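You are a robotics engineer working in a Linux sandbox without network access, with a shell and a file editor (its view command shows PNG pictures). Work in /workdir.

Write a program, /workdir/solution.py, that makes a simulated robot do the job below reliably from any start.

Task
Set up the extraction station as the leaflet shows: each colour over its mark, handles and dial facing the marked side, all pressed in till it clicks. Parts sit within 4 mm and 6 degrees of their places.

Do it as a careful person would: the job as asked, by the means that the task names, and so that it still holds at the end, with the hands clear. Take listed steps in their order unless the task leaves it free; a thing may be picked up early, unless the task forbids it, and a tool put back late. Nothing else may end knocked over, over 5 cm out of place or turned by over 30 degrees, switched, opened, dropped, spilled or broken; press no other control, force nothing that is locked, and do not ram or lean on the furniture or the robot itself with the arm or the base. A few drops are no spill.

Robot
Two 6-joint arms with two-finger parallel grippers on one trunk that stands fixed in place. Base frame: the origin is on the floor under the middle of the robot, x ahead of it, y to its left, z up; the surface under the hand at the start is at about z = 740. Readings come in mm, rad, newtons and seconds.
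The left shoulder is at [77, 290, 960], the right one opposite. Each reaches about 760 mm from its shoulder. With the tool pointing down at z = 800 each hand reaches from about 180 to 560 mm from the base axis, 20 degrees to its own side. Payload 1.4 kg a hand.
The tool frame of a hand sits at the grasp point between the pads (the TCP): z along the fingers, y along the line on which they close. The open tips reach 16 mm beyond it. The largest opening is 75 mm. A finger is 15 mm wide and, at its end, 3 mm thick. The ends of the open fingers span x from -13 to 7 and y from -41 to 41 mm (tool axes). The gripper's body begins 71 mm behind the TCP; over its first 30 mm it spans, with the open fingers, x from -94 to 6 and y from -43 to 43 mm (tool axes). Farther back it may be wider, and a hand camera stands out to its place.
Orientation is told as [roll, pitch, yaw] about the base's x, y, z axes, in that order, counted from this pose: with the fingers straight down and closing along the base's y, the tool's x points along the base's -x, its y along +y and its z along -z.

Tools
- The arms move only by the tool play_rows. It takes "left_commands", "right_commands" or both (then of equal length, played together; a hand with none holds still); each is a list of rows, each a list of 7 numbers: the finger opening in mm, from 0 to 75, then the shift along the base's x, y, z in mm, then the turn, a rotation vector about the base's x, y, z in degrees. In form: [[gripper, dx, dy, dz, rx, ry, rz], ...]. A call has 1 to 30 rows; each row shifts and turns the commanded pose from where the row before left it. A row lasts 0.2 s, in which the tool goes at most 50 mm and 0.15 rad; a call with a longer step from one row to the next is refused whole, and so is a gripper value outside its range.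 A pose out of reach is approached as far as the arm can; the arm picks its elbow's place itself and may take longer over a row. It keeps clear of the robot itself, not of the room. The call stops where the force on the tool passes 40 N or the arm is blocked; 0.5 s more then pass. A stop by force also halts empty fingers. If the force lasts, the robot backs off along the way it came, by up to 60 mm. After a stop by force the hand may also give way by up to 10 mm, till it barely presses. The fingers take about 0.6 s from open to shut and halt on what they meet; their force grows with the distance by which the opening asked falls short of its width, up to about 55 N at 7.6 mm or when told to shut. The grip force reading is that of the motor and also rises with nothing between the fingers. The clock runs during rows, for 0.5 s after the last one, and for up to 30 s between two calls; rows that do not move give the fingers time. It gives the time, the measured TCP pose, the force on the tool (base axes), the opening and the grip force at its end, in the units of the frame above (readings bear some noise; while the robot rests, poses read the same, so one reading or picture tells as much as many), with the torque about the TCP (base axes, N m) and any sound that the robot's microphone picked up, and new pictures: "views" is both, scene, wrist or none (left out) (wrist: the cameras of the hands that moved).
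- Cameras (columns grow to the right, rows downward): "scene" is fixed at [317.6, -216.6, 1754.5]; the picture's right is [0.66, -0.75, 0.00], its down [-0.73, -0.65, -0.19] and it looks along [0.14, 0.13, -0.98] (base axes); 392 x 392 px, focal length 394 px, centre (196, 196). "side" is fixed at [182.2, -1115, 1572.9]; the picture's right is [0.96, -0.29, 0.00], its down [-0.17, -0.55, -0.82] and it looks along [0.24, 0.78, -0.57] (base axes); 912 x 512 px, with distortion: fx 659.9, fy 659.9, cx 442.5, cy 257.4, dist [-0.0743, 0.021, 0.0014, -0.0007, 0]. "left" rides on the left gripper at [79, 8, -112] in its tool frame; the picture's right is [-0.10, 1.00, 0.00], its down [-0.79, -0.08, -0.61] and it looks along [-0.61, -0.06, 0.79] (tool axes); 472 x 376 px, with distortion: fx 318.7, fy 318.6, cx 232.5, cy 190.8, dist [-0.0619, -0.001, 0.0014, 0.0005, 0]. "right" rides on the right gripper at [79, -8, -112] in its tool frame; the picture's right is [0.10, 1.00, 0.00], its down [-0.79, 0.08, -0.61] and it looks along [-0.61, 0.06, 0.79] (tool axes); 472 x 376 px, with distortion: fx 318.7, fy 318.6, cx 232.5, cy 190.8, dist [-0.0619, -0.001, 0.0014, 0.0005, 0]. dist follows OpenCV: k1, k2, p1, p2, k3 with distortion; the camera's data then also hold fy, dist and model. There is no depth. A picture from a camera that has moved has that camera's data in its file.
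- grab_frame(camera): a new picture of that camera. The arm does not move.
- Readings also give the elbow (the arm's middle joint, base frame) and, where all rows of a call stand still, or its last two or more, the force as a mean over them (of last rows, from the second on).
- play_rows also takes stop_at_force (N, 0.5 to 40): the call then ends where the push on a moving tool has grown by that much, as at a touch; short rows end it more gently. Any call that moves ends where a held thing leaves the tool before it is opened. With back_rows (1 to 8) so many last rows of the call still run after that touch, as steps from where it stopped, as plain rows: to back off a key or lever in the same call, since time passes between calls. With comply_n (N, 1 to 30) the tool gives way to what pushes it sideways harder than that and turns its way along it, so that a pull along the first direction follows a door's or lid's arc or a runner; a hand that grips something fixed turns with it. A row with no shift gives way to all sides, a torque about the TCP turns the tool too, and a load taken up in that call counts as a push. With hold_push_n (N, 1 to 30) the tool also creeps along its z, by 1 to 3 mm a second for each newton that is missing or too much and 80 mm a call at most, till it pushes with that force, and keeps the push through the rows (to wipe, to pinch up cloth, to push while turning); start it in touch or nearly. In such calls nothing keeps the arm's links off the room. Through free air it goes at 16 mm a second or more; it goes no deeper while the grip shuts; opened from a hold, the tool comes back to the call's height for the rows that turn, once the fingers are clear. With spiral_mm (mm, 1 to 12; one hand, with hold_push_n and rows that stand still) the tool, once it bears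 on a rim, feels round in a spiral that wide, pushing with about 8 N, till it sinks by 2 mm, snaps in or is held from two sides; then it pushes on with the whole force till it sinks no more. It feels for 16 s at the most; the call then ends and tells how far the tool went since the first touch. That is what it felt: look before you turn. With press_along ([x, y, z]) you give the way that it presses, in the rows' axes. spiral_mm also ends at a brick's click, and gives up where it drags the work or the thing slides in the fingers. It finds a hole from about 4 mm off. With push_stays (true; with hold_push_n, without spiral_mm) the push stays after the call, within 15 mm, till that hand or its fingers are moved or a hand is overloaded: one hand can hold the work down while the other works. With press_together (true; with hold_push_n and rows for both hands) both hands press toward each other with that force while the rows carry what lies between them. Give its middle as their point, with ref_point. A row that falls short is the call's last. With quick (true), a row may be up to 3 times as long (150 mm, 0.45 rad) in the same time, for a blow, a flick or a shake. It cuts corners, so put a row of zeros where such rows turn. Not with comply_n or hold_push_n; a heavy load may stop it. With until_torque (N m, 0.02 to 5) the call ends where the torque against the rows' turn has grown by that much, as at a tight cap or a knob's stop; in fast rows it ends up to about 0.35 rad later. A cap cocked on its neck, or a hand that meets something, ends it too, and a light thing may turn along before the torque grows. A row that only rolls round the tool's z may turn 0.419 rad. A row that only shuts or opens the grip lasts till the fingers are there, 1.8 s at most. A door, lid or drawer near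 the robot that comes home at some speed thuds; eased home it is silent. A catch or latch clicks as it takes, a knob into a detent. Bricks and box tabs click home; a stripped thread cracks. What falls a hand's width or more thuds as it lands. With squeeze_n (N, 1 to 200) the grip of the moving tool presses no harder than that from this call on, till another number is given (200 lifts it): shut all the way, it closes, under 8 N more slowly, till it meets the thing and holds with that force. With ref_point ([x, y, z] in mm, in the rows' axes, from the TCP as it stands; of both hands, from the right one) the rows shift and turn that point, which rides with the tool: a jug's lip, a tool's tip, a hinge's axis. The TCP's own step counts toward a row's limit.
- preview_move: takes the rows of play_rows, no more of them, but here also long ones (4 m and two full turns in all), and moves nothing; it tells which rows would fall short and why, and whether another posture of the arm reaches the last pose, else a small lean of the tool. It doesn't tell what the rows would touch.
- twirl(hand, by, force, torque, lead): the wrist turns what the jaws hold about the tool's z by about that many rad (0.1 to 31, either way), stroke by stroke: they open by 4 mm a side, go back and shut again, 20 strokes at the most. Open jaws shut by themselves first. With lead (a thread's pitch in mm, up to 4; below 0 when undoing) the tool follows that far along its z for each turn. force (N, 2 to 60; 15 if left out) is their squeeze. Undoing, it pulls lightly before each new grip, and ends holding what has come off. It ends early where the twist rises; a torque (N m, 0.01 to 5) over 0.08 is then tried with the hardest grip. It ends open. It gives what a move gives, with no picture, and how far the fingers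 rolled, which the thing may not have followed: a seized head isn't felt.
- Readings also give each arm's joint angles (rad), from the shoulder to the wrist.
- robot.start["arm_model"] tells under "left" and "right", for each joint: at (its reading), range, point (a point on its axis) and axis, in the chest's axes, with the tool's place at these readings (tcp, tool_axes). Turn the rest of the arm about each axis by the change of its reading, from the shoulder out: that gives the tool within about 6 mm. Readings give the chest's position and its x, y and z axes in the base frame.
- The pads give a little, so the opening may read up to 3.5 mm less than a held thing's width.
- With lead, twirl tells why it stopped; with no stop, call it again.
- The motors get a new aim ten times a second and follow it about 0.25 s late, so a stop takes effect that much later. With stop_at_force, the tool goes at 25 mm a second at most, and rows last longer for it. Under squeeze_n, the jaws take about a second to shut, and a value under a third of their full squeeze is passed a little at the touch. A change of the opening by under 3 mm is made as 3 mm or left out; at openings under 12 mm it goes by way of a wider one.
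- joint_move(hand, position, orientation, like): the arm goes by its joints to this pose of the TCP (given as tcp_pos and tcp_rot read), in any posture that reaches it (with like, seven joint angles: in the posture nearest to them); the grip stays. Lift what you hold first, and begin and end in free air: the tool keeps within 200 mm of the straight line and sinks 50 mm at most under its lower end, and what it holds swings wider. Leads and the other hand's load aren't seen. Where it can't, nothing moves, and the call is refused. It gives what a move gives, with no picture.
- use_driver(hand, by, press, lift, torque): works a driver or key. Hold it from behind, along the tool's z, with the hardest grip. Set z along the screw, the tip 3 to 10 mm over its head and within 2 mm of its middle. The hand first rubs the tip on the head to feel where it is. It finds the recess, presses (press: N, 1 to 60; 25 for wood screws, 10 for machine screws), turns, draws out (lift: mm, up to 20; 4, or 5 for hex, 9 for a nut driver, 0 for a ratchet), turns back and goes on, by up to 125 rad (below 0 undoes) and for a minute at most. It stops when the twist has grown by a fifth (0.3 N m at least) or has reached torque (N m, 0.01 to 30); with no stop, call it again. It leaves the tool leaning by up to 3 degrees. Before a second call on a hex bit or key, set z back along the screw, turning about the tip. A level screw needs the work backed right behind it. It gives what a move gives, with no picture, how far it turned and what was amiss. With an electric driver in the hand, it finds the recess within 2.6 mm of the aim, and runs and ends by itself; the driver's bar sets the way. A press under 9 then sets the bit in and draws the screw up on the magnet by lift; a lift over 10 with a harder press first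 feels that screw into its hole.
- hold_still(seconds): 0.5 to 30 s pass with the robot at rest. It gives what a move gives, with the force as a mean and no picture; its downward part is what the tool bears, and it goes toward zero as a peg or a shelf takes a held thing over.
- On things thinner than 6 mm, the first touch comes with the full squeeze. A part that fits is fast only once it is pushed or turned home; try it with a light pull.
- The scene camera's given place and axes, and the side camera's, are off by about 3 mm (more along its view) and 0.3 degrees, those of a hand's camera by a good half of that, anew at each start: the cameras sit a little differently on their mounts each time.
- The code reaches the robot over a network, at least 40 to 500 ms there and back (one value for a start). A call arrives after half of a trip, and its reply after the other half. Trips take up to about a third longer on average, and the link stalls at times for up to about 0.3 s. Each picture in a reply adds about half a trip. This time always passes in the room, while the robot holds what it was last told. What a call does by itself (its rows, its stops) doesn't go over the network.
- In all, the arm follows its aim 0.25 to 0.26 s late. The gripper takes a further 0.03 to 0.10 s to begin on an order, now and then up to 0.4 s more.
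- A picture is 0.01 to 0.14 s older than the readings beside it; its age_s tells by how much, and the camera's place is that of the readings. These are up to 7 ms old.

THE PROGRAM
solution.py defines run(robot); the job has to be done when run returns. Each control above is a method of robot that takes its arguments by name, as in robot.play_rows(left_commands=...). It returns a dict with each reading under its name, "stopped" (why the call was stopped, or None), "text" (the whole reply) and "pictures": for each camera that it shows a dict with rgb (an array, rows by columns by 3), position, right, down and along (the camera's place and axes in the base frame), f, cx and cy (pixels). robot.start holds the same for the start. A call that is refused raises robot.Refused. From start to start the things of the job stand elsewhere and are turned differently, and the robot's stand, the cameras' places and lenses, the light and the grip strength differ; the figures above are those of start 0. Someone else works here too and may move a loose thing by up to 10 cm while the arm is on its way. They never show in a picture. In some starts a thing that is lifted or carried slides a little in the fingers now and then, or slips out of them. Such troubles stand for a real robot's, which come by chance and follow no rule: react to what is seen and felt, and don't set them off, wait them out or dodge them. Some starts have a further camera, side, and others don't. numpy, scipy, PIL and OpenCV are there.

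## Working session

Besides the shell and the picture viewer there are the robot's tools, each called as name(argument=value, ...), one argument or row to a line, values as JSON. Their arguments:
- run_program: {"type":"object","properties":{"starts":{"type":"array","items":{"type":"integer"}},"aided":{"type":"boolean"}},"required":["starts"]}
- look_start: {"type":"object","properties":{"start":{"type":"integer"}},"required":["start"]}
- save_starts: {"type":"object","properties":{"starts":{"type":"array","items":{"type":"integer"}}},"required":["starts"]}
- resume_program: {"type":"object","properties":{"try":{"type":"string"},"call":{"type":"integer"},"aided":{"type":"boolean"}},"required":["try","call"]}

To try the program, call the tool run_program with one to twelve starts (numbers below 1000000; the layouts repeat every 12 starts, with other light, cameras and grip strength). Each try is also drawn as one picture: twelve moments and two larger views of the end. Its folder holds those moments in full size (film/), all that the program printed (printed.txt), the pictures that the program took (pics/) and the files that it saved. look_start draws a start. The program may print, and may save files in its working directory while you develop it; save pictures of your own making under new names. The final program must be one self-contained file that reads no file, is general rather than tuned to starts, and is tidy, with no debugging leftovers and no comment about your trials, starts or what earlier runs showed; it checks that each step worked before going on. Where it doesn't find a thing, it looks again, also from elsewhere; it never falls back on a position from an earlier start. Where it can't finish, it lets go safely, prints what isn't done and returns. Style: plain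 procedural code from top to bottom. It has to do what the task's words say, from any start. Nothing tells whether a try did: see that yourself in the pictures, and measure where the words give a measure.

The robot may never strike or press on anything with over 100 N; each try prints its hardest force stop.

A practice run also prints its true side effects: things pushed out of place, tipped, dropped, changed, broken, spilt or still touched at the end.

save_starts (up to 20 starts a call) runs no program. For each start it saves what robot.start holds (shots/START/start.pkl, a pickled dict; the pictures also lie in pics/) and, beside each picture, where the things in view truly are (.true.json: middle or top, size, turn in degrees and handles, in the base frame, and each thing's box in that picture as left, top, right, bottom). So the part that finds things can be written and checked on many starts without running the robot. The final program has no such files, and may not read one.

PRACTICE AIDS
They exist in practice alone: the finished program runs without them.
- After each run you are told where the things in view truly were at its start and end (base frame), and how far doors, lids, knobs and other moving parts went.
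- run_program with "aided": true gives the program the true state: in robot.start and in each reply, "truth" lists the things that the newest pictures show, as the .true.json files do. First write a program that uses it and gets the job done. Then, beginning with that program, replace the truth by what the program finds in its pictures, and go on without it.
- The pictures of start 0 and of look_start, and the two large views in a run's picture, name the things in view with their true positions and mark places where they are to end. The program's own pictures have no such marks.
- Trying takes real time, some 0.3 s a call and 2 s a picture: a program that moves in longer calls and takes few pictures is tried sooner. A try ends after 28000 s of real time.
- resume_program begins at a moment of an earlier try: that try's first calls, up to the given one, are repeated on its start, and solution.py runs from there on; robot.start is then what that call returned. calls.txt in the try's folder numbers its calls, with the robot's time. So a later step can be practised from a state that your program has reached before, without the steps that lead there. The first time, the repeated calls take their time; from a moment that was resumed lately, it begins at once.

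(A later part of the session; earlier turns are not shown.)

View /workdir/shots/0/pics/000_side.png

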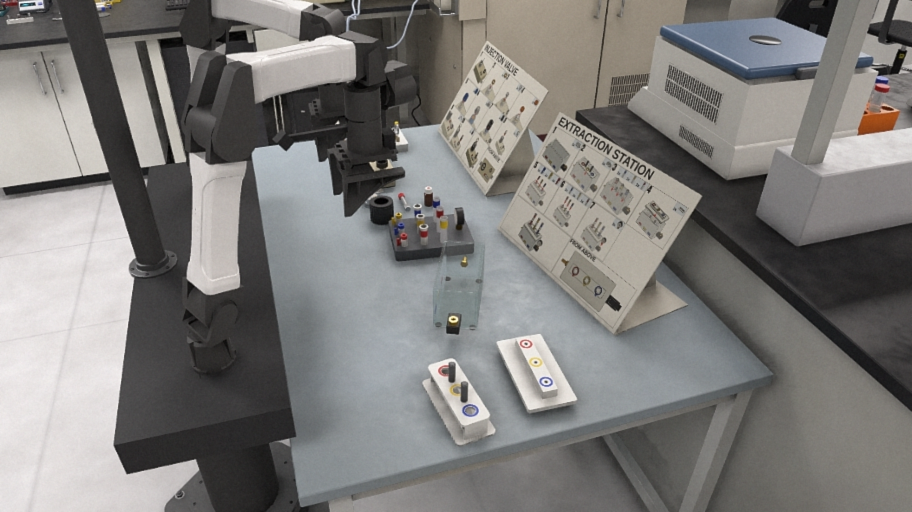

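```bash
cd /workdir; mkdir -p v; python3 -c "
from PIL import Image
import glob,os
ims=[Image.open(f'shots/{i}/pics/000_scene.png') for i in range(12)]
print([i.size for i in ims])
for k in range(2):
    W=Image.new('RGB',(3*600,2*600))
    for j in range(6):
        W.paste(ims[k*6+j].resize((600,600),Image.LANCZOS),((j%3)*600,(j//3)*600))
    W.save(f'v/scenes{k}.png')
for i in range(12): print(i, os.listdir(f'shots/{i}/pics'))
"
python3 - <<'E'
import json,pickle
for i in range(12):
    th={}
    for c in ['scene','side','left','right']:
        try:
            for t in json.load(open(f'/workdir/shots/{i}/pics/000_{c}.true.json'))['things']: th[t['name']]=t
        except FileNotFoundError: pass
    d=pickle.load(open(f'/workdir/shots/{i}/start.pkl','rb'))
    print(i,d['left_tcp_pos'],d['right_tcp_pos'],d['chest position'],d['pictures']['scene']['position'],d['pictures']['scene']['f'], d['pictures']['left']['f'])
    for n,t in th.items(): print('   ',n,t['centre'],t['size'],t['yaw'],t['foot_top_z'])
E
```

```text
[(392, 392), (392, 392), (392, 392), (392, 392), (392, 392), (392, 392), (392, 392), (392, 392), (392, 392), (392, 392), (392, 392), (392, 392)]
0 ['000_scene.png', '000_left.json', '000_left.png', '000_side.true.json', '000_scene.json', '000_scene.true.json', '000_right.true.json', '000_right.png', '000_left.true.json', '000_side.json', '000_right.json', '000_side.png']
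1 ['000_scene.png', '000_left.json', '000_left.png', '000_side.true.json', '000_scene.json', '000_scene.true.json', '000_right.true.json', '000_right.png', '000_left.true.json', '000_side.json', '000_right.json', '000_side.png']
2 ['000_scene.png', '000_left.json', '000_left.png', '000_side.true.json', '000_scene.json', '000_scene.true.json', '000_right.true.json', '000_right.png', '000_left.true.json', '000_side.json', '000_right.json', '000_side.png']
3 ['000_scene.png', '000_left.json', '000_left.png', '000_side.true.json', '000_scene.json', '000_scene.true.json', '000_right.true.json', '000_right.png', '000_left.true.json', '000_side.json', '000_right.json', '000_side.png']
4 ['000_scene.png', '000_left.json', '000_left.png', '000_side.true.json', '000_scene.json', '000_scene.true.json', '000_right.true.json', '000_right.png', '000_left.true.json', '000_side.json', '000_right.json', '000_side.png']
5 ['000_scene.png', '000_left.json', '000_left.png', '000_side.true.json', '000_scene.json', '000_scene.true.json', '000_right.true.json', '000_right.png', '000_left.true.json', '000_side.json', '000_right.json', '000_side.png']
6 ['000_scene.png', '000_left.json', '000_left.png', '000_side.true.json', '000_scene.json', '000_scene.true.json', '000_right.true.json', '000_right.png', '000_left.true.json', '000_side.json', '000_right.json', '000_side.png']
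7 ['000_scene.png', '000_left.json', '000_left.png', '000_side.true.json', '000_scene.json', '000_scene.true.json', '000_right.true.json', '000_right.png', '000_left.true.json', '000_side.json', '000_right.json', '000_side.png']
8 ['000_scene.png', '000_left.json', '000_left.png', '000_side.true.json', '000_scene.json', '000_scene.true.json', '000_right.true.json', '000_right.png', '000_left.true.json', '000_side.json', '000_right.json', '000_side.png']
9 ['000_scene.png', '000_left.json', '000_left.png', '000_side.true.json', '000_scene.json', '000_scene.true.json', '000_right.true.json', '000_right.png', '000_left.true.json', '000_side.json', '000_right.json', '000_side.png']
10 ['000_scene.png', '000_left.json', '000_left.png', '000_side.true.json', '000_scene.json', '000_scene.true.json', '000_right.true.json', '000_right.png', '000_left.true.json', '000_side.json', '000_right.json', '000_side.png']
11 ['000_scene.png', '000_left.json', '000_left.png', '000_side.true.json', '000_scene.json', '000_scene.true.json', '000_right.true.json', '000_right.png', '000_left.true.json', '000_side.json', '000_right.json', '000_side.png']
0 [302.1, 138.1, 990.0] [304.2, -136.2, 1018.6] [0.2, 0.1, 960.1] [ 317.6 -216.6 1754.5] 393.5 318.7
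    vacuum tank [514.0, -146.0, 786.0] [233.0, 84.0, 92.0] -114.0 [740.0, 832.0]
    collecting rack [426.0, -401.0, 780.0] [153.0, 69.0, 80.0] -84.0 [740.0, 820.0]
    tank top [576.0, -376.0, 758.0] [170.0, 86.0, 37.0] -93.0 [740.0, 777.0]
    red fraction tube [546.0, 90.0, 789.0] [16.0, 16.0, 75.0] -96.0 [752.0, 827.0]
    yellow fraction tube [541.0, 46.0, 789.0] [16.0, 16.0, 75.0] -96.0 [752.0, 827.0]
    blue fraction tube [551.0, 133.0, 789.0] [16.0, 16.0, 75.0] -96.0 [752.0, 827.0]
    vacuum gauge [589.0, 85.0, 788.0] [40.0, 16.0, 61.0] -96.0 [758.0, 819.0]
    red stopcock [449.0, 56.0, 775.0] [14.0, 23.0, 35.0] -96.0 [758.0, 793.0]
    red sorbent cartridge [497.0, 51.0, 777.0] [15.0, 15.0, 66.0] -96.0 [744.0, 810.0]
    yellow stopcock [459.0, 144.0, 775.0] [14.0, 23.0, 35.0] -96.0 [758.0, 793.0]
    yellow sorbent cartridge [502.0, 95.0, 777.0] [15.0, 15.0, 66.0] -96.0 [744.0, 810.0]
    blue stopcock [454.0, 100.0, 775.0] [14.0, 23.0, 35.0] -96.0 [758.0, 793.0]
    blue sorbent cartridge [507.0, 138.0, 777.0] [15.0, 15.0, 66.0] -96.0 [744.0, 810.0]
    knurled ring nut [440.0, 219.0, 765.0] [56.0, 56.0, 50.0] -90.0 [740.0, 790.0]
    stator [430.0, 297.0, 751.0] [43.0, 42.0, 22.0] -90.0 [740.0, 762.0]
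    cartridge stand [524.0, 92.0, 753.0] [132.0, 176.0, 26.0] -96.0 [740.0, 766.0]
1 [247.6, 480.1, 989.0] [305.6, -131.2, 990.3] [-0.1, 0.0, 960.2] [ 185.5  -54.3 1883.4] 322.3 318.7
    vacuum tank [544.0, -114.0, 786.0] [233.0, 84.0, 92.0] -80.0 [740.0, 832.0]
    collecting rack [384.0, -359.0, 780.0] [153.0, 69.0, 80.0] -78.0 [740.0, 820.0]
    tank top [678.0, -353.0, 758.0] [170.0, 86.0, 37.0] -80.0 [740.0, 777.0]
    red fraction tube [486.0, 99.0, 789.0] [16.0, 16.0, 75.0] -92.0 [752.0, 827.0]
    yellow fraction tube [484.0, 55.0, 789.0] [16.0, 16.0, 75.0] -92.0 [752.0, 827.0]
    blue fraction tube [487.0, 143.0, 789.0] [16.0, 16.0, 75.0] -92.0 [752.0, 827.0]
    vacuum gauge [529.0, 97.0, 788.0] [40.0, 16.0, 61.0] -92.0 [758.0, 819.0]
    red stopcock [391.0, 58.0, 775.0] [14.0, 23.0, 35.0] -92.0 [758.0, 793.0]
    red sorbent cartridge [440.0, 56.0, 777.0] [15.0, 15.0, 66.0] -92.0 [744.0, 810.0]
    yellow stopcock [395.0, 146.0, 775.0] [14.0, 23.0, 35.0] -92.0 [758.0, 793.0]
    yellow sorbent cartridge [442.0, 100.0, 777.0] [15.0, 15.0, 66.0] -92.0 [744.0, 810.0]
    blue stopcock [393.0, 102.0, 775.0] [14.0, 23.0, 35.0] -92.0 [758.0, 793.0]
    blue sorbent cartridge [443.0, 144.0, 777.0] [15.0, 15.0, 66.0] -92.0 [744.0, 810.0]
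    stator [430.0, 297.0, 751.0] [43.0, 42.0, 22.0] -90.0 [740.0, 762.0]
    stator ring [488.0, 635.0, 753.0] [43.0, 42.0, 26.0] -90.0 [740.0, 766.0]
    cartridge stand [464.0, 99.0, 753.0] [132.0, 176.0, 26.0] -92.0 [740.0, 766.0]
2 [290.2, 162.4, 989.5] [256.3, -96.3, 1018.7] [0.1, -0.1, 959.9] [ 214.7 -105.4 1797.2] 441.9 318.7
    vacuum tank [593.0, -121.0, 786.0] [233.0, 84.0, 92.0] -111.0 [740.0, 832.0]
    collecting rack [462.0, -369.0, 780.0] [153.0, 69.0, 80.0] -65.0 [740.0, 820.0]
    tank top [674.0, -367.0, 758.0] [170.0, 86.0, 37.0] -90.0 [740.0, 777.0]
    red fraction tube [495.0, 103.0, 789.0] [16.0, 16.0, 75.0] -84.0 [752.0, 827.0]
    yellow fraction tube [500.0, 59.0, 789.0] [16.0, 16.0, 75.0] -84.0 [752.0, 827.0]
    blue fraction tube [491.0, 147.0, 789.0] [16.0, 16.0, 75.0] -84.0 [752.0, 827.0]
    vacuum gauge [539.0, 107.0, 788.0] [40.0, 16.0, 61.0] -84.0 [758.0, 819.0]
    red stopcock [408.0, 50.0, 775.0] [14.0, 23.0, 35.0] -84.0 [758.0, 793.0]
    red sorbent cartridge [456.0, 55.0, 777.0] [15.0, 15.0, 66.0] -84.0 [744.0, 810.0]
    yellow stopcock [399.0, 137.0, 775.0] [14.0, 23.0, 35.0] -84.0 [758.0, 793.0]
    yellow sorbent cartridge [451.0, 98.0, 777.0] [15.0, 15.0, 66.0] -84.0 [744.0, 810.0]
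    blue stopcock [403.0, 93.0, 775.0] [14.0, 23.0, 35.0] -84.0 [758.0, 793.0]
    blue sorbent cartridge [447.0, 142.0, 777.0] [15.0, 15.0, 66.0] -84.0 [744.0, 810.0]
    cartridge stand [473.0, 101.0, 753.0] [132.0, 176.0, 26.0] -84.0 [740.0, 766.0]
    knurled ring nut [490.0, 219.0, 765.0] [56.0, 56.0, 50.0] -90.0 [740.0, 790.0]
    stator [480.0, 297.0, 751.0] [43.0, 42.0, 22.0] -90.0 [740.0, 762.0]
3 [297.3, 149.9, 1020.6] [264.0, -69.9, 990.1] [-0.1, -0.2, 960.2] [ 328.1 -357.3 1780.6] 336.6 318.7
    vacuum tank [528.0, -139.0, 786.0] [233.0, 84.0, 92.0] -70.0 [740.0, 832.0]
    collecting rack [438.0, -379.0, 780.0] [153.0, 69.0, 80.0] -95.0 [740.0, 820.0]
    tank top [628.0, -372.0, 758.0] [170.0, 86.0, 37.0] -76.0 [740.0, 777.0]
    red fraction tube [515.0, 99.0, 789.0] [16.0, 16.0, 75.0] -85.0 [752.0, 827.0]
    yellow fraction tube [519.0, 55.0, 789.0] [16.0, 16.0, 75.0] -85.0 [752.0, 827.0]
    blue fraction tube [511.0, 143.0, 789.0] [16.0, 16.0, 75.0] -85.0 [752.0, 827.0]
    vacuum gauge [559.0, 103.0, 788.0] [40.0, 16.0, 61.0] -85.0 [758.0, 819.0]
    red stopcock [427.0, 47.0, 775.0] [14.0, 23.0, 35.0] -85.0 [758.0, 793.0]
    red sorbent cartridge [475.0, 51.0, 777.0] [15.0, 15.0, 66.0] -85.0 [744.0, 810.0]
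    yellow stopcock [419.0, 135.0, 775.0] [14.0, 23.0, 35.0] -85.0 [758.0, 793.0]
    yellow sorbent cartridge [471.0, 95.0, 777.0] [15.0, 15.0, 66.0] -85.0 [744.0, 810.0]
    blue stopcock [423.0, 91.0, 775.0] [14.0, 23.0, 35.0] -85.0 [758.0, 793.0]
    blue sorbent cartridge [467.0, 139.0, 777.0] [15.0, 15.0, 66.0] -85.0 [744.0, 810.0]
    knurled ring nut [440.0, 219.0, 765.0] [56.0, 56.0, 50.0] -90.0 [740.0, 790.0]
    stator [430.0, 297.0, 751.0] [43.0, 42.0, 22.0] -90.0 [740.0, 762.0]
    cartridge stand [493.0, 97.0, 753.0] [132.0, 176.0, 26.0] -85.0 [740.0, 766.0]
4 [308.6, 127.0, 990.7] [314.7, -111.7, 990.5] [0.0, -0.2, 959.9] [ 266.6 -145.9 1779. ] 389.3 318.7
    vacuum tank [538.0, -139.0, 786.0] [233.0, 84.0, 92.0] -92.0 [740.0, 832.0]
    collecting rack [374.0, -381.0, 780.0] [153.0, 69.0, 80.0] -122.0 [740.0, 820.0]
    tank top [583.0, -374.0, 758.0] [170.0, 86.0, 37.0] -78.0 [740.0, 777.0]
    red fraction tube [560.0, 89.0, 789.0] [16.0, 16.0, 75.0] -82.0 [752.0, 827.0]
    yellow fraction tube [566.0, 45.0, 789.0] [16.0, 16.0, 75.0] -82.0 [752.0, 827.0]
    blue fraction tube [554.0, 132.0, 789.0] [16.0, 16.0, 75.0] -82.0 [752.0, 827.0]
    vacuum gauge [603.0, 95.0, 788.0] [40.0, 16.0, 61.0] -82.0 [758.0, 819.0]
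    red stopcock [474.0, 33.0, 775.0] [14.0, 23.0, 35.0] -82.0 [758.0, 793.0]
    red sorbent cartridge [522.0, 39.0, 777.0] [15.0, 15.0, 66.0] -82.0 [744.0, 810.0]
    yellow stopcock [462.0, 120.0, 775.0] [14.0, 23.0, 35.0] -82.0 [758.0, 793.0]
    yellow sorbent cartridge [516.0, 83.0, 777.0] [15.0, 15.0, 66.0] -82.0 [744.0, 810.0]
    blue stopcock [468.0, 77.0, 775.0] [14.0, 23.0, 35.0] -82.0 [758.0, 793.0]
    blue sorbent cartridge [510.0, 127.0, 777.0] [15.0, 15.0, 66.0] -82.0 [744.0, 810.0]
    knurled ring nut [440.0, 219.0, 765.0] [56.0, 56.0, 50.0] -90.0 [740.0, 790.0]
    stator [430.0, 297.0, 751.0] [43.0, 42.0, 22.0] -90.0 [740.0, 762.0]
    cartridge stand [538.0, 86.0, 753.0] [132.0, 176.0, 26.0] -82.0 [740.0, 766.0]
5 [236.6, 490.3, 989.1] [266.4, -63.5, 990.1] [0.1, 0.0, 959.9] [  83.2   -2.2 1825.3] 453.7 318.7
    vacuum tank [571.0, -95.0, 786.0] [233.0, 84.0, 92.0] -110.0 [740.0, 832.0]
    collecting rack [385.0, -264.0, 780.0] [153.0, 69.0, 80.0] -64.0 [740.0, 820.0]
    tank top [606.0, -342.0, 758.0] [170.0, 86.0, 37.0] -86.0 [740.0, 777.0]
    red fraction tube [478.0, 137.0, 789.0] [16.0, 16.0, 75.0] -88.0 [752.0, 827.0]
    yellow fraction tube [480.0, 93.0, 789.0] [16.0, 16.0, 75.0] -88.0 [752.0, 827.0]
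    blue fraction tube [477.0, 181.0, 789.0] [16.0, 16.0, 75.0] -88.0 [752.0, 827.0]
    vacuum gauge [522.0, 138.0, 788.0] [40.0, 16.0, 61.0] -88.0 [758.0, 819.0]
    red stopcock [387.0, 91.0, 775.0] [14.0, 23.0, 35.0] -88.0 [758.0, 793.0]
    red sorbent cartridge [436.0, 92.0, 777.0] [15.0, 15.0, 66.0] -88.0 [744.0, 810.0]
    yellow stopcock [385.0, 179.0, 775.0] [14.0, 23.0, 35.0] -88.0 [758.0, 793.0]
    yellow sorbent cartridge [434.0, 136.0, 777.0] [15.0, 15.0, 66.0] -88.0 [744.0, 810.0]
    blue stopcock [386.0, 135.0, 775.0] [14.0, 23.0, 35.0] -88.0 [758.0, 793.0]
    blue sorbent cartridge [433.0, 180.0, 777.0] [15.0, 15.0, 66.0] -88.0 [744.0, 810.0]
    stator [430.0, 347.0, 751.0] [43.0, 42.0, 22.0] -90.0 [740.0, 762.0]
    cartridge stand [456.0, 137.0, 753.0] [132.0, 176.0, 26.0] -88.0 [740.0, 766.0]
    knurled ring nut [440.0, 269.0, 765.0] [56.0, 56.0, 50.0] -90.0 [740.0, 790.0]
6 [302.3, 137.1, 990.7] [305.5, -131.7, 990.8] [-0.0, -0.1, 960.1] [ 172.8 -179.4 1765. ] 395.4 318.7
    vacuum tank [583.0, -127.0, 786.0] [233.0, 84.0, 92.0] -89.0 [740.0, 832.0]
    collecting rack [456.0, -295.0, 780.0] [153.0, 69.0, 80.0] -112.0 [740.0, 820.0]
    tank top [715.0, -328.0, 758.0] [170.0, 86.0, 37.0] -100.0 [740.0, 777.0]
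    red fraction tube [521.0, 85.0, 789.0] [16.0, 16.0, 75.0] -98.0 [752.0, 827.0]
    yellow fraction tube [515.0, 41.0, 789.0] [16.0, 16.0, 75.0] -98.0 [752.0, 827.0]
    blue fraction tube [527.0, 128.0, 789.0] [16.0, 16.0, 75.0] -98.0 [752.0, 827.0]
    vacuum gauge [564.0, 79.0, 788.0] [40.0, 16.0, 61.0] -98.0 [758.0, 819.0]
    red stopcock [423.0, 54.0, 775.0] [14.0, 23.0, 35.0] -98.0 [758.0, 793.0]
    red sorbent cartridge [471.0, 47.0, 777.0] [15.0, 15.0, 66.0] -98.0 [744.0, 810.0]
    yellow stopcock [435.0, 141.0, 775.0] [14.0, 23.0, 35.0] -98.0 [758.0, 793.0]
    yellow sorbent cartridge [477.0, 91.0, 777.0] [15.0, 15.0, 66.0] -98.0 [744.0, 810.0]
    blue stopcock [429.0, 97.0, 775.0] [14.0, 23.0, 35.0] -98.0 [758.0, 793.0]
    blue sorbent cartridge [483.0, 134.0, 777.0] [15.0, 15.0, 66.0] -98.0 [744.0, 810.0]
    cartridge stand [499.0, 88.0, 753.0] [132.0, 176.0, 26.0] -98.0 [740.0, 766.0]
    knurled ring nut [540.0, 219.0, 765.0] [56.0, 56.0, 50.0] -90.0 [740.0, 790.0]
    stator [530.0, 297.0, 751.0] [43.0, 42.0, 22.0] -90.0 [740.0, 762.0]
7 [335.4, 209.8, 990.6] [258.7, -87.0, 990.9] [-0.2, 0.2, 959.9] [ 204.7  -84.7 1739.7] 390.0 318.7
    vacuum tank [509.0, -116.0, 786.0] [233.0, 84.0, 92.0] -91.0 [740.0, 832.0]
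    collecting rack [410.0, -381.0, 780.0] [153.0, 69.0, 80.0] -79.0 [740.0, 820.0]
    tank top [568.0, -390.0, 758.0] [170.0, 86.0, 37.0] -91.0 [740.0, 777.0]
    red fraction tube [563.0, 100.0, 789.0] [16.0, 16.0, 75.0] -92.0 [752.0, 827.0]
    yellow fraction tube [561.0, 56.0, 789.0] [16.0, 16.0, 75.0] -92.0 [752.0, 827.0]
    blue fraction tube [564.0, 144.0, 789.0] [16.0, 16.0, 75.0] -92.0 [752.0, 827.0]
    vacuum gauge [607.0, 98.0, 788.0] [40.0, 16.0, 61.0] -92.0 [758.0, 819.0]
    red stopcock [469.0, 59.0, 775.0] [14.0, 23.0, 35.0] -92.0 [758.0, 793.0]
    red sorbent cartridge [517.0, 57.0, 777.0] [15.0, 15.0, 66.0] -92.0 [744.0, 810.0]
    yellow stopcock [472.0, 147.0, 775.0] [14.0, 23.0, 35.0] -92.0 [758.0, 793.0]
    yellow sorbent cartridge [519.0, 101.0, 777.0] [15.0, 15.0, 66.0] -92.0 [744.0, 810.0]
    blue stopcock [470.0, 103.0, 775.0] [14.0, 23.0, 35.0] -92.0 [758.0, 793.0]
    blue sorbent cartridge [521.0, 145.0, 777.0] [15.0, 15.0, 66.0] -92.0 [744.0, 810.0]
    knurled ring nut [440.0, 219.0, 765.0] [56.0, 56.0, 50.0] -90.0 [740.0, 790.0]
    stator [430.0, 297.0, 751.0] [43.0, 42.0, 22.0] -90.0 [740.0, 762.0]
    trap column [508.0, 270.0, 747.0] [72.0, 16.0, 14.0] -90.0 [740.0, 754.0]
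8 [252.1, 472.9, 989.0] [258.1, -86.6, 990.4] [0.1, 0.0, 959.9] [ 171.   302.8 2199.2] 538.5 318.7
    vacuum tank [575.0, -135.0, 786.0] [233.0, 84.0, 92.0] -66.0 [740.0, 832.0]
    collecting rack [429.0, -352.0, 780.0] [153.0, 69.0, 80.0] -89.0 [740.0, 820.0]
    tank top [648.0, -390.0, 758.0] [170.0, 86.0, 37.0] -78.0 [740.0, 777.0]
    red fraction tube [504.0, 84.0, 789.0] [16.0, 16.0, 75.0] -104.0 [752.0, 827.0]
    yellow fraction tube [493.0, 42.0, 789.0] [16.0, 16.0, 75.0] -104.0 [752.0, 827.0]
    blue fraction tube [515.0, 127.0, 789.0] [16.0, 16.0, 75.0] -104.0 [752.0, 827.0]
    vacuum gauge [547.0, 73.0, 788.0] [40.0, 16.0, 61.0] -104.0 [758.0, 819.0]
    red stopcock [404.0, 65.0, 775.0] [14.0, 23.0, 35.0] -104.0 [758.0, 793.0]
    red sorbent cartridge [451.0, 53.0, 777.0] [15.0, 15.0, 66.0] -104.0 [744.0, 810.0]
    yellow stopcock [426.0, 150.0, 775.0] [14.0, 23.0, 35.0] -104.0 [758.0, 793.0]
    yellow sorbent cartridge [462.0, 95.0, 777.0] [15.0, 15.0, 66.0] -104.0 [744.0, 810.0]
    blue stopcock [415.0, 107.0, 775.0] [14.0, 23.0, 35.0] -104.0 [758.0, 793.0]
    blue sorbent cartridge [473.0, 138.0, 777.0] [15.0, 15.0, 66.0] -104.0 [744.0, 810.0]
    stator [480.0, 297.0, 751.0] [43.0, 42.0, 22.0] -90.0 [740.0, 762.0]
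    cartridge stand [483.0, 90.0, 753.0] [132.0, 176.0, 26.0] -104.0 [740.0, 766.0]
    stator ring [538.0, 635.0, 753.0] [43.0, 42.0, 26.0] -90.0 [740.0, 766.0]
9 [297.5, 150.3, 990.1] [255.2, -94.1, 1016.9] [-0.1, 0.0, 960.1] [ 244.8  -33.3 1748.2] 402.1 318.7
    vacuum tank [612.0, -122.0, 786.0] [233.0, 84.0, 92.0] -124.0 [740.0, 832.0]
    collecting rack [432.0, -243.0, 780.0] [153.0, 69.0, 80.0] -85.0 [740.0, 820.0]
    tank top [631.0, -380.0, 758.0] [170.0, 86.0, 37.0] -102.0 [740.0, 777.0]
    red fraction tube [538.0, 98.0, 789.0] [16.0, 16.0, 75.0] -84.0 [752.0, 827.0]
    yellow fraction tube [543.0, 54.0, 789.0] [16.0, 16.0, 75.0] -84.0 [752.0, 827.0]
    blue fraction tube [534.0, 142.0, 789.0] [16.0, 16.0, 75.0] -84.0 [752.0, 827.0]
    vacuum gauge [582.0, 103.0, 788.0] [40.0, 16.0, 61.0] -84.0 [758.0, 819.0]
    red stopcock [451.0, 44.0, 775.0] [14.0, 23.0, 35.0] -84.0 [758.0, 793.0]
    red sorbent cartridge [499.0, 50.0, 777.0] [15.0, 15.0, 66.0] -84.0 [744.0, 810.0]
    yellow stopcock [442.0, 132.0, 775.0] [14.0, 23.0, 35.0] -84.0 [758.0, 793.0]
    yellow sorbent cartridge [494.0, 93.0, 777.0] [15.0, 15.0, 66.0] -84.0 [744.0, 810.0]
    blue stopcock [446.0, 88.0, 775.0] [14.0, 23.0, 35.0] -84.0 [758.0, 793.0]
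    blue sorbent cartridge [490.0, 137.0, 777.0] [15.0, 15.0, 66.0] -84.0 [744.0, 810.0]
    knurled ring nut [490.0, 219.0, 765.0] [56.0, 56.0, 50.0] -90.0 [740.0, 790.0]
    cartridge stand [516.0, 96.0, 753.0] [132.0, 176.0, 26.0] -84.0 [740.0, 766.0]
    stator [480.0, 297.0, 751.0] [43.0, 42.0, 22.0] -90.0 [740.0, 762.0]
10 [251.8, 475.0, 988.8] [262.1, -78.0, 990.1] [0.0, 0.0, 959.9] [ 163.1   76.1 1860.6] 328.1 318.7
    vacuum tank [548.0, -126.0, 786.0] [233.0, 84.0, 92.0] -75.0 [740.0, 832.0]
    collecting rack [417.0, -358.0, 780.0] [153.0, 69.0, 80.0] -57.0 [740.0, 820.0]
    tank top [612.0, -374.0, 758.0] [170.0, 86.0, 37.0] -91.0 [740.0, 777.0]
    red fraction tube [541.0, 93.0, 789.0] [16.0, 16.0, 75.0] -87.0 [752.0, 827.0]
    yellow fraction tube [543.0, 49.0, 789.0] [16.0, 16.0, 75.0] -87.0 [752.0, 827.0]
    blue fraction tube [539.0, 136.0, 789.0] [16.0, 16.0, 75.0] -87.0 [752.0, 827.0]
    vacuum gauge [585.0, 94.0, 788.0] [40.0, 16.0, 61.0] -87.0 [758.0, 819.0]
    red stopcock [451.0, 45.0, 775.0] [14.0, 23.0, 35.0] -87.0 [758.0, 793.0]
    red sorbent cartridge [499.0, 47.0, 777.0] [15.0, 15.0, 66.0] -87.0 [744.0, 810.0]
    yellow stopcock [447.0, 132.0, 775.0] [14.0, 23.0, 35.0] -87.0 [758.0, 793.0]
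    yellow sorbent cartridge [497.0, 91.0, 777.0] [15.0, 15.0, 66.0] -87.0 [744.0, 810.0]
    blue stopcock [449.0, 88.0, 775.0] [14.0, 23.0, 35.0] -87.0 [758.0, 793.0]
    blue sorbent cartridge [495.0, 135.0, 777.0] [15.0, 15.0, 66.0] -87.0 [744.0, 810.0]
    stator [480.0, 297.0, 751.0] [43.0, 42.0, 22.0] -90.0 [740.0, 762.0]
    cartridge stand [519.0, 92.0, 753.0] [132.0, 176.0, 26.0] -87.0 [740.0, 766.0]
    stator ring [538.0, 635.0, 753.0] [43.0, 42.0, 26.0] -90.0 [740.0, 766.0]
11 [293.6, 155.7, 1017.2] [310.4, -120.3, 990.8] [-0.0, 0.1, 960.0] [  49.2 -294.9 2058.6] 536.2 318.7
    vacuum tank [532.0, -132.0, 786.0] [233.0, 84.0, 92.0] -71.0 [740.0, 832.0]
    collecting rack [364.0, -269.0, 780.0] [153.0, 69.0, 80.0] -106.0 [740.0, 820.0]
    tank top [572.0, -376.0, 758.0] [170.0, 86.0, 37.0] -91.0 [740.0, 777.0]
    red fraction tube [532.0, 96.0, 789.0] [16.0, 16.0, 75.0] -89.0 [752.0, 827.0]
    yellow fraction tube [533.0, 52.0, 789.0] [16.0, 16.0, 75.0] -89.0 [752.0, 827.0]
    blue fraction tube [531.0, 140.0, 789.0] [16.0, 16.0, 75.0] -89.0 [752.0, 827.0]
    vacuum gauge [576.0, 97.0, 788.0] [40.0, 16.0, 61.0] -89.0 [758.0, 819.0]
    red stopcock [440.0, 50.0, 775.0] [14.0, 23.0, 35.0] -89.0 [758.0, 793.0]
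    red sorbent cartridge [489.0, 51.0, 777.0] [15.0, 15.0, 66.0] -89.0 [744.0, 810.0]
    yellow stopcock [438.0, 138.0, 775.0] [14.0, 23.0, 35.0] -89.0 [758.0, 793.0]
    yellow sorbent cartridge [488.0, 95.0, 777.0] [15.0, 15.0, 66.0] -89.0 [744.0, 810.0]
    blue stopcock [439.0, 94.0, 775.0] [14.0, 23.0, 35.0] -89.0 [758.0, 793.0]
    blue sorbent cartridge [487.0, 139.0, 777.0] [15.0, 15.0, 66.0] -89.0 [744.0, 810.0]
    knurled ring nut [440.0, 219.0, 765.0] [56.0, 56.0, 50.0] -90.0 [740.0, 790.0]
    stator [430.0, 297.0, 751.0] [43.0, 42.0, 22.0] -90.0 [740.0, 762.0]
    cartridge stand [510.0, 95.0, 753.0] [132.0, 176.0, 26.0] -89.0 [740.0, 766.0]
```

View /workdir/v/scenes0.png

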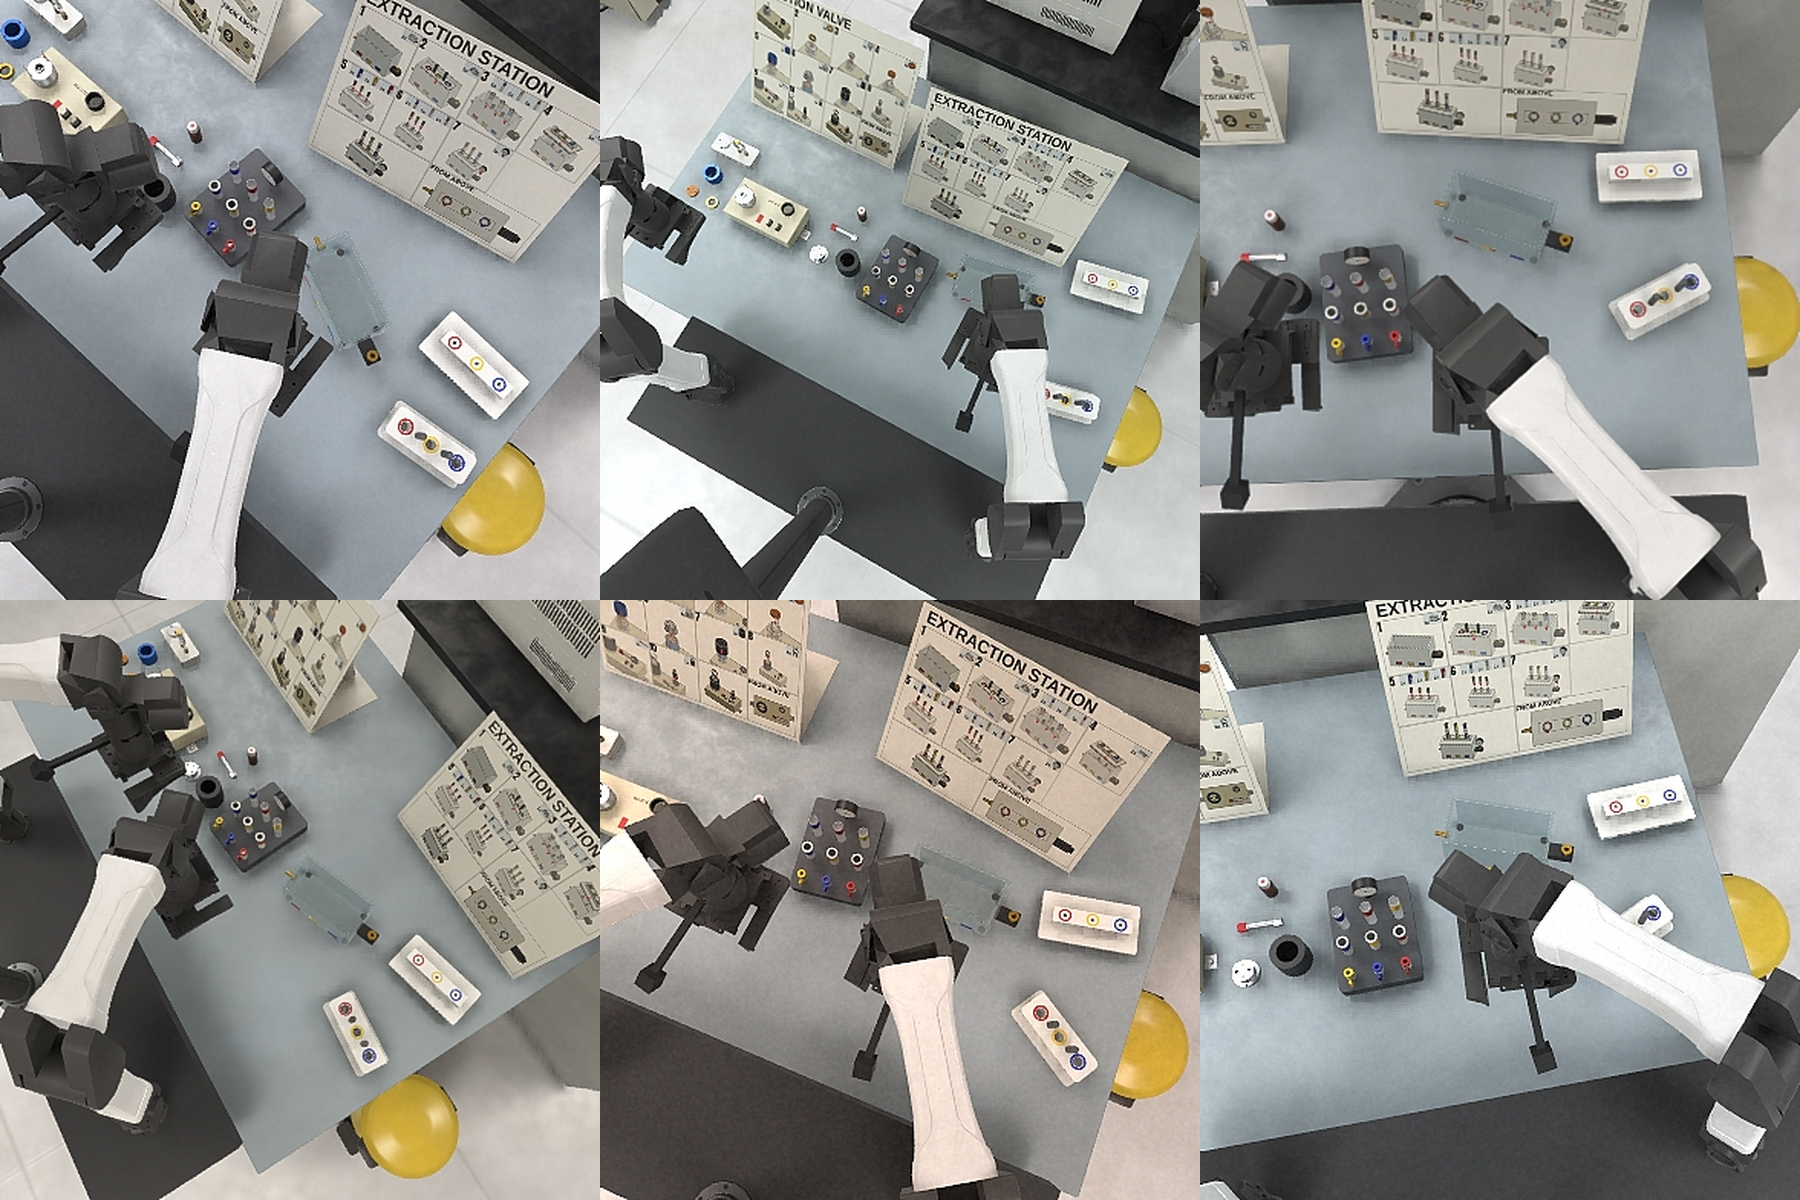

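View /workdir/v/scenes1.png

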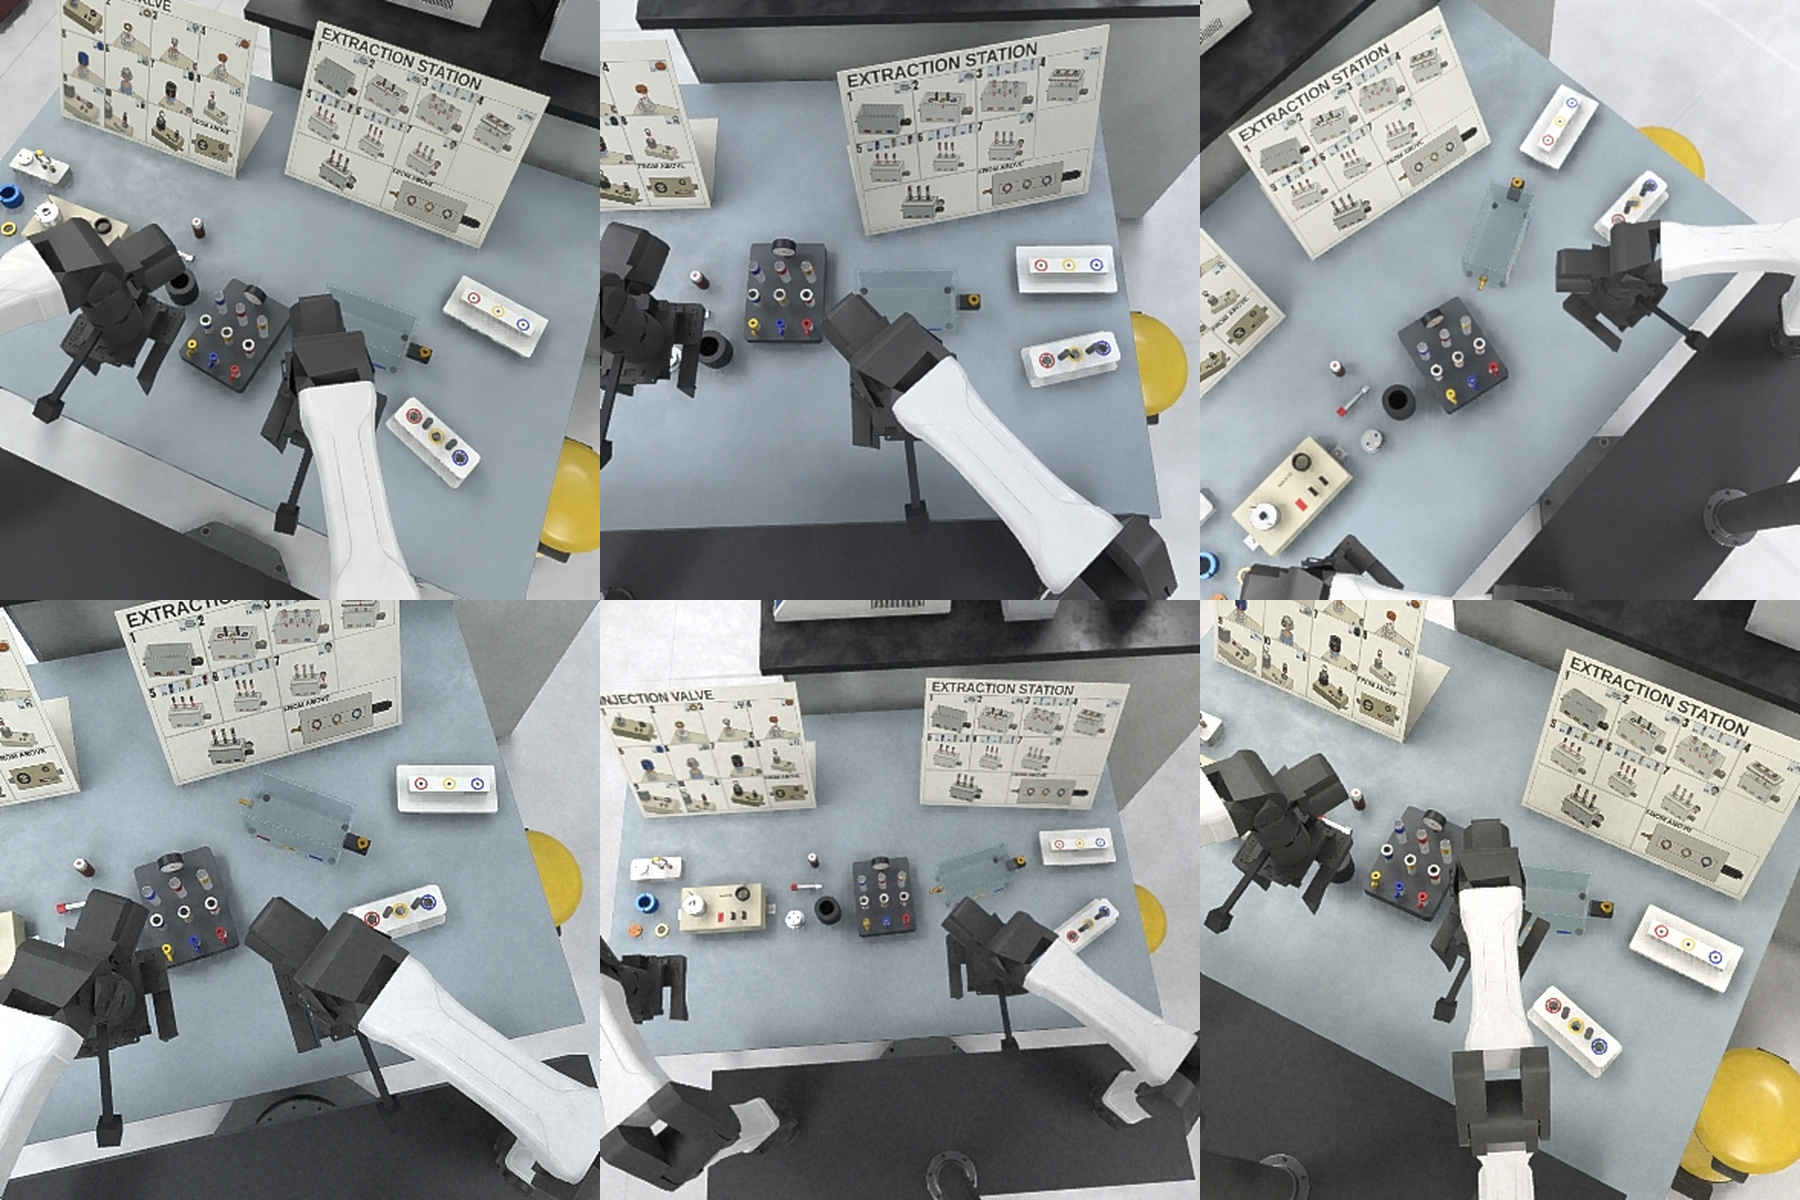

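```bash
cd /workdir; cat > geo.py <<'E'
import numpy as np, pickle, json, cv2
def ray(p,u,v):
    K=np.array([[p['f'],0,p['cx']],[0,p.get('fy',p['f']),p['cy']],[0,0,1.]])
    d=np.array(p.get('dist',[0]*5),float)
    x,y=cv2.undistortPoints(np.array([[[u,v]]],float),K,d)[0,0]
    r=x*np.array(p['right'])+y*np.array(p['down'])+np.array(p['along'])
    return r/np.linalg.norm(r)
def onz(p,u,v,z):
    r=ray(p,u,v);o=np.array(p['position']);return o+r*(z-o[2])/r[2]
def tri(obs):
    A=np.zeros((3,3));b=np.zeros(3)
    for p,u,v in obs:
        r=ray(p,u,v);M=np.eye(3)-np.outer(r,r);A+=M;b+=M@np.array(p['position'])
    return np.linalg.solve(A,b)
E
python3 -c "
from geo import *
d=pickle.load(open('shots/0/start.pkl','rb'))['pictures']
print(onz(d['side'],497,228,740),onz(d['side'],615,333,740))
print(onz(d['scene'],202,97,740),onz(d['scene'],339,170,740))
print(tri([(d['side'],559,113),(d['scene'],240,-5)]))
for i in range(12):
    d=pickle.load(open(f'shots/{i}/start.pkl','rb'))['pictures']
    print(i,list(d), d['side']['position'], d['side']['f'], d['left']['cx'],d['left']['dist'], d['right']['cx'],d['right']['f'])
"

```

```text
[688.11723785 101.4002714  740.        ] [ 770.72047964 -312.12492782  740.        ]
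[682.36829803  85.4385188  740.        ] [ 768.70975029 -324.42647103  740.        ]
[ 814.57150939   97.18917604 1013.5734983 ]
0 ['scene', 'right', 'left', 'side'] [  182.2 -1115.   1572.9] 659.9 232.5 [-0.0619 -0.001   0.0014  0.0005  0.    ] 232.5 318.7
1 ['scene', 'right', 'left', 'side'] [1006.2 -460.5 1578.4] 555.1 232.5 [-0.0619 -0.001   0.0014  0.0005  0.    ] 232.5 318.7
2 ['scene', 'right', 'left', 'side'] [ 128.5  966.  2100.5] 659.9 232.5 [-0.0619 -0.001   0.0014  0.0005  0.    ] 232.5 318.7
3 ['scene', 'right', 'left', 'side'] [ 231.6 -873.8 1378.9] 617.1 232.5 [-0.0619 -0.001   0.0014  0.0005  0.    ] 232.5 318.7
4 ['scene', 'right', 'left', 'side'] [ 922.   286.9 1532.2] 595.5 232.5 [-0.0619 -0.001   0.0014  0.0005  0.    ] 232.5 318.7
5 ['scene', 'right', 'left', 'side'] [ 359.  -704.5 1548.7] 544.3 232.5 [-0.0619 -0.001   0.0014  0.0005  0.    ] 232.5 318.7
6 ['scene', 'right', 'left', 'side'] [ 417.2  393.7 1656.3] 659.9 232.5 [-0.0619 -0.001   0.0014  0.0005  0.    ] 232.5 318.7
7 ['scene', 'right', 'left', 'side'] [ 303.8 -724.5 1514.8] 505.3 232.5 [-0.0619 -0.001   0.0014  0.0005  0.    ] 232.5 318.7
8 ['scene', 'right', 'left', 'side'] [ 428.4  753.1 1561. ] 659.9 232.5 [-0.0619 -0.001   0.0014  0.0005  0.    ] 232.5 318.7
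9 ['scene', 'right', 'left', 'side'] [   8.3 -714.9 1374.4] 659.9 232.5 [-0.0619 -0.001   0.0014  0.0005  0.    ] 232.5 318.7
10 ['scene', 'right', 'left', 'side'] [ 255.4 -600.3 1666.5] 537.1 232.5 [-0.0619 -0.001   0.0014  0.0005  0.    ] 232.5 318.7
11 ['scene', 'right', 'left', 'side'] [ 323.2 -784.4 1488. ] 548.9 232.5 [-0.0619 -0.001   0.0014  0.0005  0.    ] 232.5 318.7
```

```bash
cd /workdir; cat > solution.py <<'E'
import numpy as np, pickle
from scipy.spatial.transform import Rotation as Ro
R0=np.diag([-1.,1,-1])
def run(robot):
    st={'r':robot.start}
    log=[]
    def pose(h):
        r=st['r']; return np.array(r[h+'_tcp_pos']), Ro.from_euler('xyz',r[h+'_tcp_rot']).as_matrix()
    def go(h,p,rpy,g=75,views=None):
        p0,Ra=pose(h)
        Rb=Ro.from_euler('xyz',rpy,degrees=True).as_matrix()
        d=np.array(p)-p0; w=Ro.from_matrix(Rb@Ra.T).as_rotvec()
        n=int(max(1,np.ceil(np.linalg.norm(d)/35),np.ceil(np.linalg.norm(w)/0.12)))
        rows=[[g,*(d/n),*np.degrees(w/n)]]*n+[[g,0,0,0,0,0,0]]
        kw={h+'_commands':[list(map(float,x)) for x in rows]}
        if views: kw['views']=views
        r=robot.play_rows(**kw); st['r']=r
        print(h,p,rpy,'->',r[h+'_tcp_pos'],np.round(np.degrees(r[h+'_tcp_rot']),1),r['stopped'],r[h+'_ft_force'])
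        log.append(r)
        return r
    r=go('right',[480,-100,1050],[0,-50,0],views='wrist')
    print(r['text']); print(r.keys())
    for z,x in [(1000,700),(940,670),(880,640)]:
        ys=[40,-60,-160,-260]
        if z==940: ys=ys[::-1]
        for y in ys:
            go('right',[x-0.2*y-20,y,z],[0,-55,12],views='wrist')
    go('right',[480,-100,1050],[0,-50,0])
    pickle.dump(log,open('log.pkl','wb'))
E
```

```text
(no output)
```

run_program(
  starts=[0],
  aided=true,
)

```text
start 0: the program ran to its end; ended at 23 s after 14 calls; force stops 0; side effects: none; picture: runs/002_start0/film.png
truly, at the start (base frame, mm): vacuum tank middle [514.0, -146.0, 786.0], turned -114.0 degrees; collecting rack middle [426.0, -401.0, 780.0], turned -84.0 degrees; tank top middle [576.0, -376.0, 758.0], turned -93.0 degrees; red fraction tube middle [546.0, 90.0, 789.0], turned -96.0 degrees; yellow fraction tube middle [541.0, 46.0, 789.0], turned -96.0 degrees; blue fraction tube middle [551.0, 133.0, 789.0], turned -96.0 degrees; vacuum gauge middle [589.0, 85.0, 788.0], turned -96.0 degrees; red stopcock middle [449.0, 56.0, 775.0], turned -96.0 degrees; red sorbent cartridge middle [497.0, 51.0, 777.0], turned -96.0 degrees; yellow stopcock middle [459.0, 144.0, 775.0], turned -96.0 degrees; yellow sorbent cartridge middle [502.0, 95.0, 777.0], turned -96.0 degrees; blue stopcock middle [454.0, 100.0, 775.0], turned -96.0 degrees; blue sorbent cartridge middle [507.0, 138.0, 777.0], turned -96.0 degrees; knurled ring nut middle [440.0, 219.0, 765.0], turned -90.0 degrees; stator middle [430.0, 297.0, 751.0], turned -90.0 degrees; cartridge stand middle [524.0, 92.0, 753.0], turned -96.0 degrees
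truly, at the end (base frame, mm): vacuum tank middle [514.0, -146.0, 786.0], turned -114.0 degrees; collecting rack middle [426.0, -401.0, 780.0], turned -84.0 degrees; tank top middle [576.0, -376.0, 758.0], turned -93.0 degrees; red fraction tube middle [546.0, 90.0, 789.0], turned -96.0 degrees; yellow fraction tube middle [541.0, 46.0, 789.0], turned -96.0 degrees; blue fraction tube middle [551.0, 133.0, 789.0], turned -96.0 degrees; vacuum gauge middle [589.0, 85.0, 788.0], turned -96.0 degrees; red stopcock middle [449.0, 56.0, 775.0], turned -96.0 degrees; red sorbent cartridge middle [497.0, 51.0, 777.0], turned -96.0 degrees; yellow stopcock middle [459.0, 144.0, 775.0], turned -96.0 degrees; yellow sorbent cartridge middle [502.0, 95.0, 777.0], turned -96.0 degrees; blue stopcock middle [454.0, 100.0, 775.0], turned -96.0 degrees; blue sorbent cartridge middle [507.0, 138.0, 777.0], turned -96.0 degrees; knurled ring nut middle [440.0, 219.0, 765.0], turned -90.0 degrees; stator middle [430.0, 297.0, 751.0], turned -90.0 degrees; cartridge stand middle [524.0, 92.0, 753.0], turned -96.0 degrees
t: [-0.007, 0.001, -0.003]
left_ft_force: [-0.5, -0.2, 0.3]
left_wrist_torque: [-0.02, -0.01, 0.01]
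left_width: 75.1
left_grip_force: 0.0
left_joint angles: [0.511, 0.216, 0.0, 1.545, 1.379, 1.564, 0.508]
left_elbow: [127.0, 262.1, 1218.1]
right_tcp_pos: [480.3, -100.5, 1048.7]
right_tcp_rot: [0.009, -0.859, -0.016]
right_ft_force: [0.5, -1.3, -0.9]
right_wrist_torque: [0.07, 0.0, -0.03]
right_width: 75.1
right_grip_force: 0.1
right_joint angles: [0.553, 0.216, 0.0, 1.492, 0.654, 1.983, 0.394]
right_elbow: [125.1, -259.9, 1217.9]
right joints allow a turn about the tool's z of: [1.571, -2.443]
chest position: [0.2, 0.1, 960.1]
chest axes: [[1.0, 0.0, 0.0], [0.0, 1.0, 0.0], [0.0, 0.0, 1.0]]
dict_keys(['stopped', 'text', 'time_s', 'left_tcp_pos', 'left_tcp_rot', 'left_ft_force', 'left_wrist_torque', 'left_width', 'left_grip_force', 'left_joint angles', 'left_elbow', 'right_tcp_pos', 'right_tcp_rot', 'right_ft_force', 'right_wrist_torque', 'right_width', 'right_grip_force', 'right_joint angles', 'right_elbow', "right joints allow a turn about the tool's z of", 'chest position', 'chest axes', 'truth', 'pictures'])
right [672.0, 40, 1000] [0, -55, 12] -> [626.6, 3.8, 1012.0] [ -0.2 -54.7   8.8] None [-3.0, -2.1, -0.4]
right [692.0, -60, 1000] [0, -55, 12] -> [634.5, -6.3, 1013.8] [  0.3 -54.6  10. ] None [-2.1, 0.3, 1.6]
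right [712.0, -160, 1000] [0, -55, 12] -> [707.4, -152.3, 990.6] [ -0.5 -54.8  12. ] None [-4.8, -1.3, -1.0]
right [732.0, -260, 1000] [0, -55, 12] -> [713.5, -187.6, 986.7] [ -0.2 -54.   12.1] None [1.5, 0.5, -2.0]
right [702.0, -260, 940] [0, -55, 12] -> [701.8, -261.6, 939.1] [  0.2 -54.9  11.6] None [9.9, 0.7, 0.7]
right [682.0, -160, 940] [0, -55, 12] -> [683.4, -159.6, 941.4] [ -0.9 -55.3  13.7] None [7.5, 0.9, 0.7]
right [662.0, -60, 940] [0, -55, 12] -> [662.8, -60.5, 955.8] [  0.6 -57.1  11.4] None [-11.6, -5.1, -1.4]
right [642.0, 40, 940] [0, -55, 12] -> [644.5, 40.3, 941.7] [  0.4 -55.4  11.8] None [-4.7, -2.9, 0.7]
right [612.0, 40, 880] [0, -55, 12] -> [610.5, 38.3, 862.5] [ -1.1 -52.9  12.7] None [10.0, 6.5, 0.3]
right [632.0, -60, 880] [0, -55, 12] -> [630.6, -56.8, 880.2] [  0.4 -55.   10.9] None [5.0, 3.2, 0.5]
right [652.0, -160, 880] [0, -55, 12] -> [652.3, -159.5, 880.2] [  0.3 -54.8  11.7] None [9.0, 2.5, -1.9]
right [672.0, -260, 880] [0, -55, 12] -> [669.0, -261.5, 884.0] [ -0.1 -55.6  12.3] None [-3.8, -0.4, -1.3]
right [480, -100, 1050] [0, -50, 0] -> [483.9, -101.5, 1043.6] [ -0.9 -49.6   1.5] None [-0.1, -0.3, -2.6]
```

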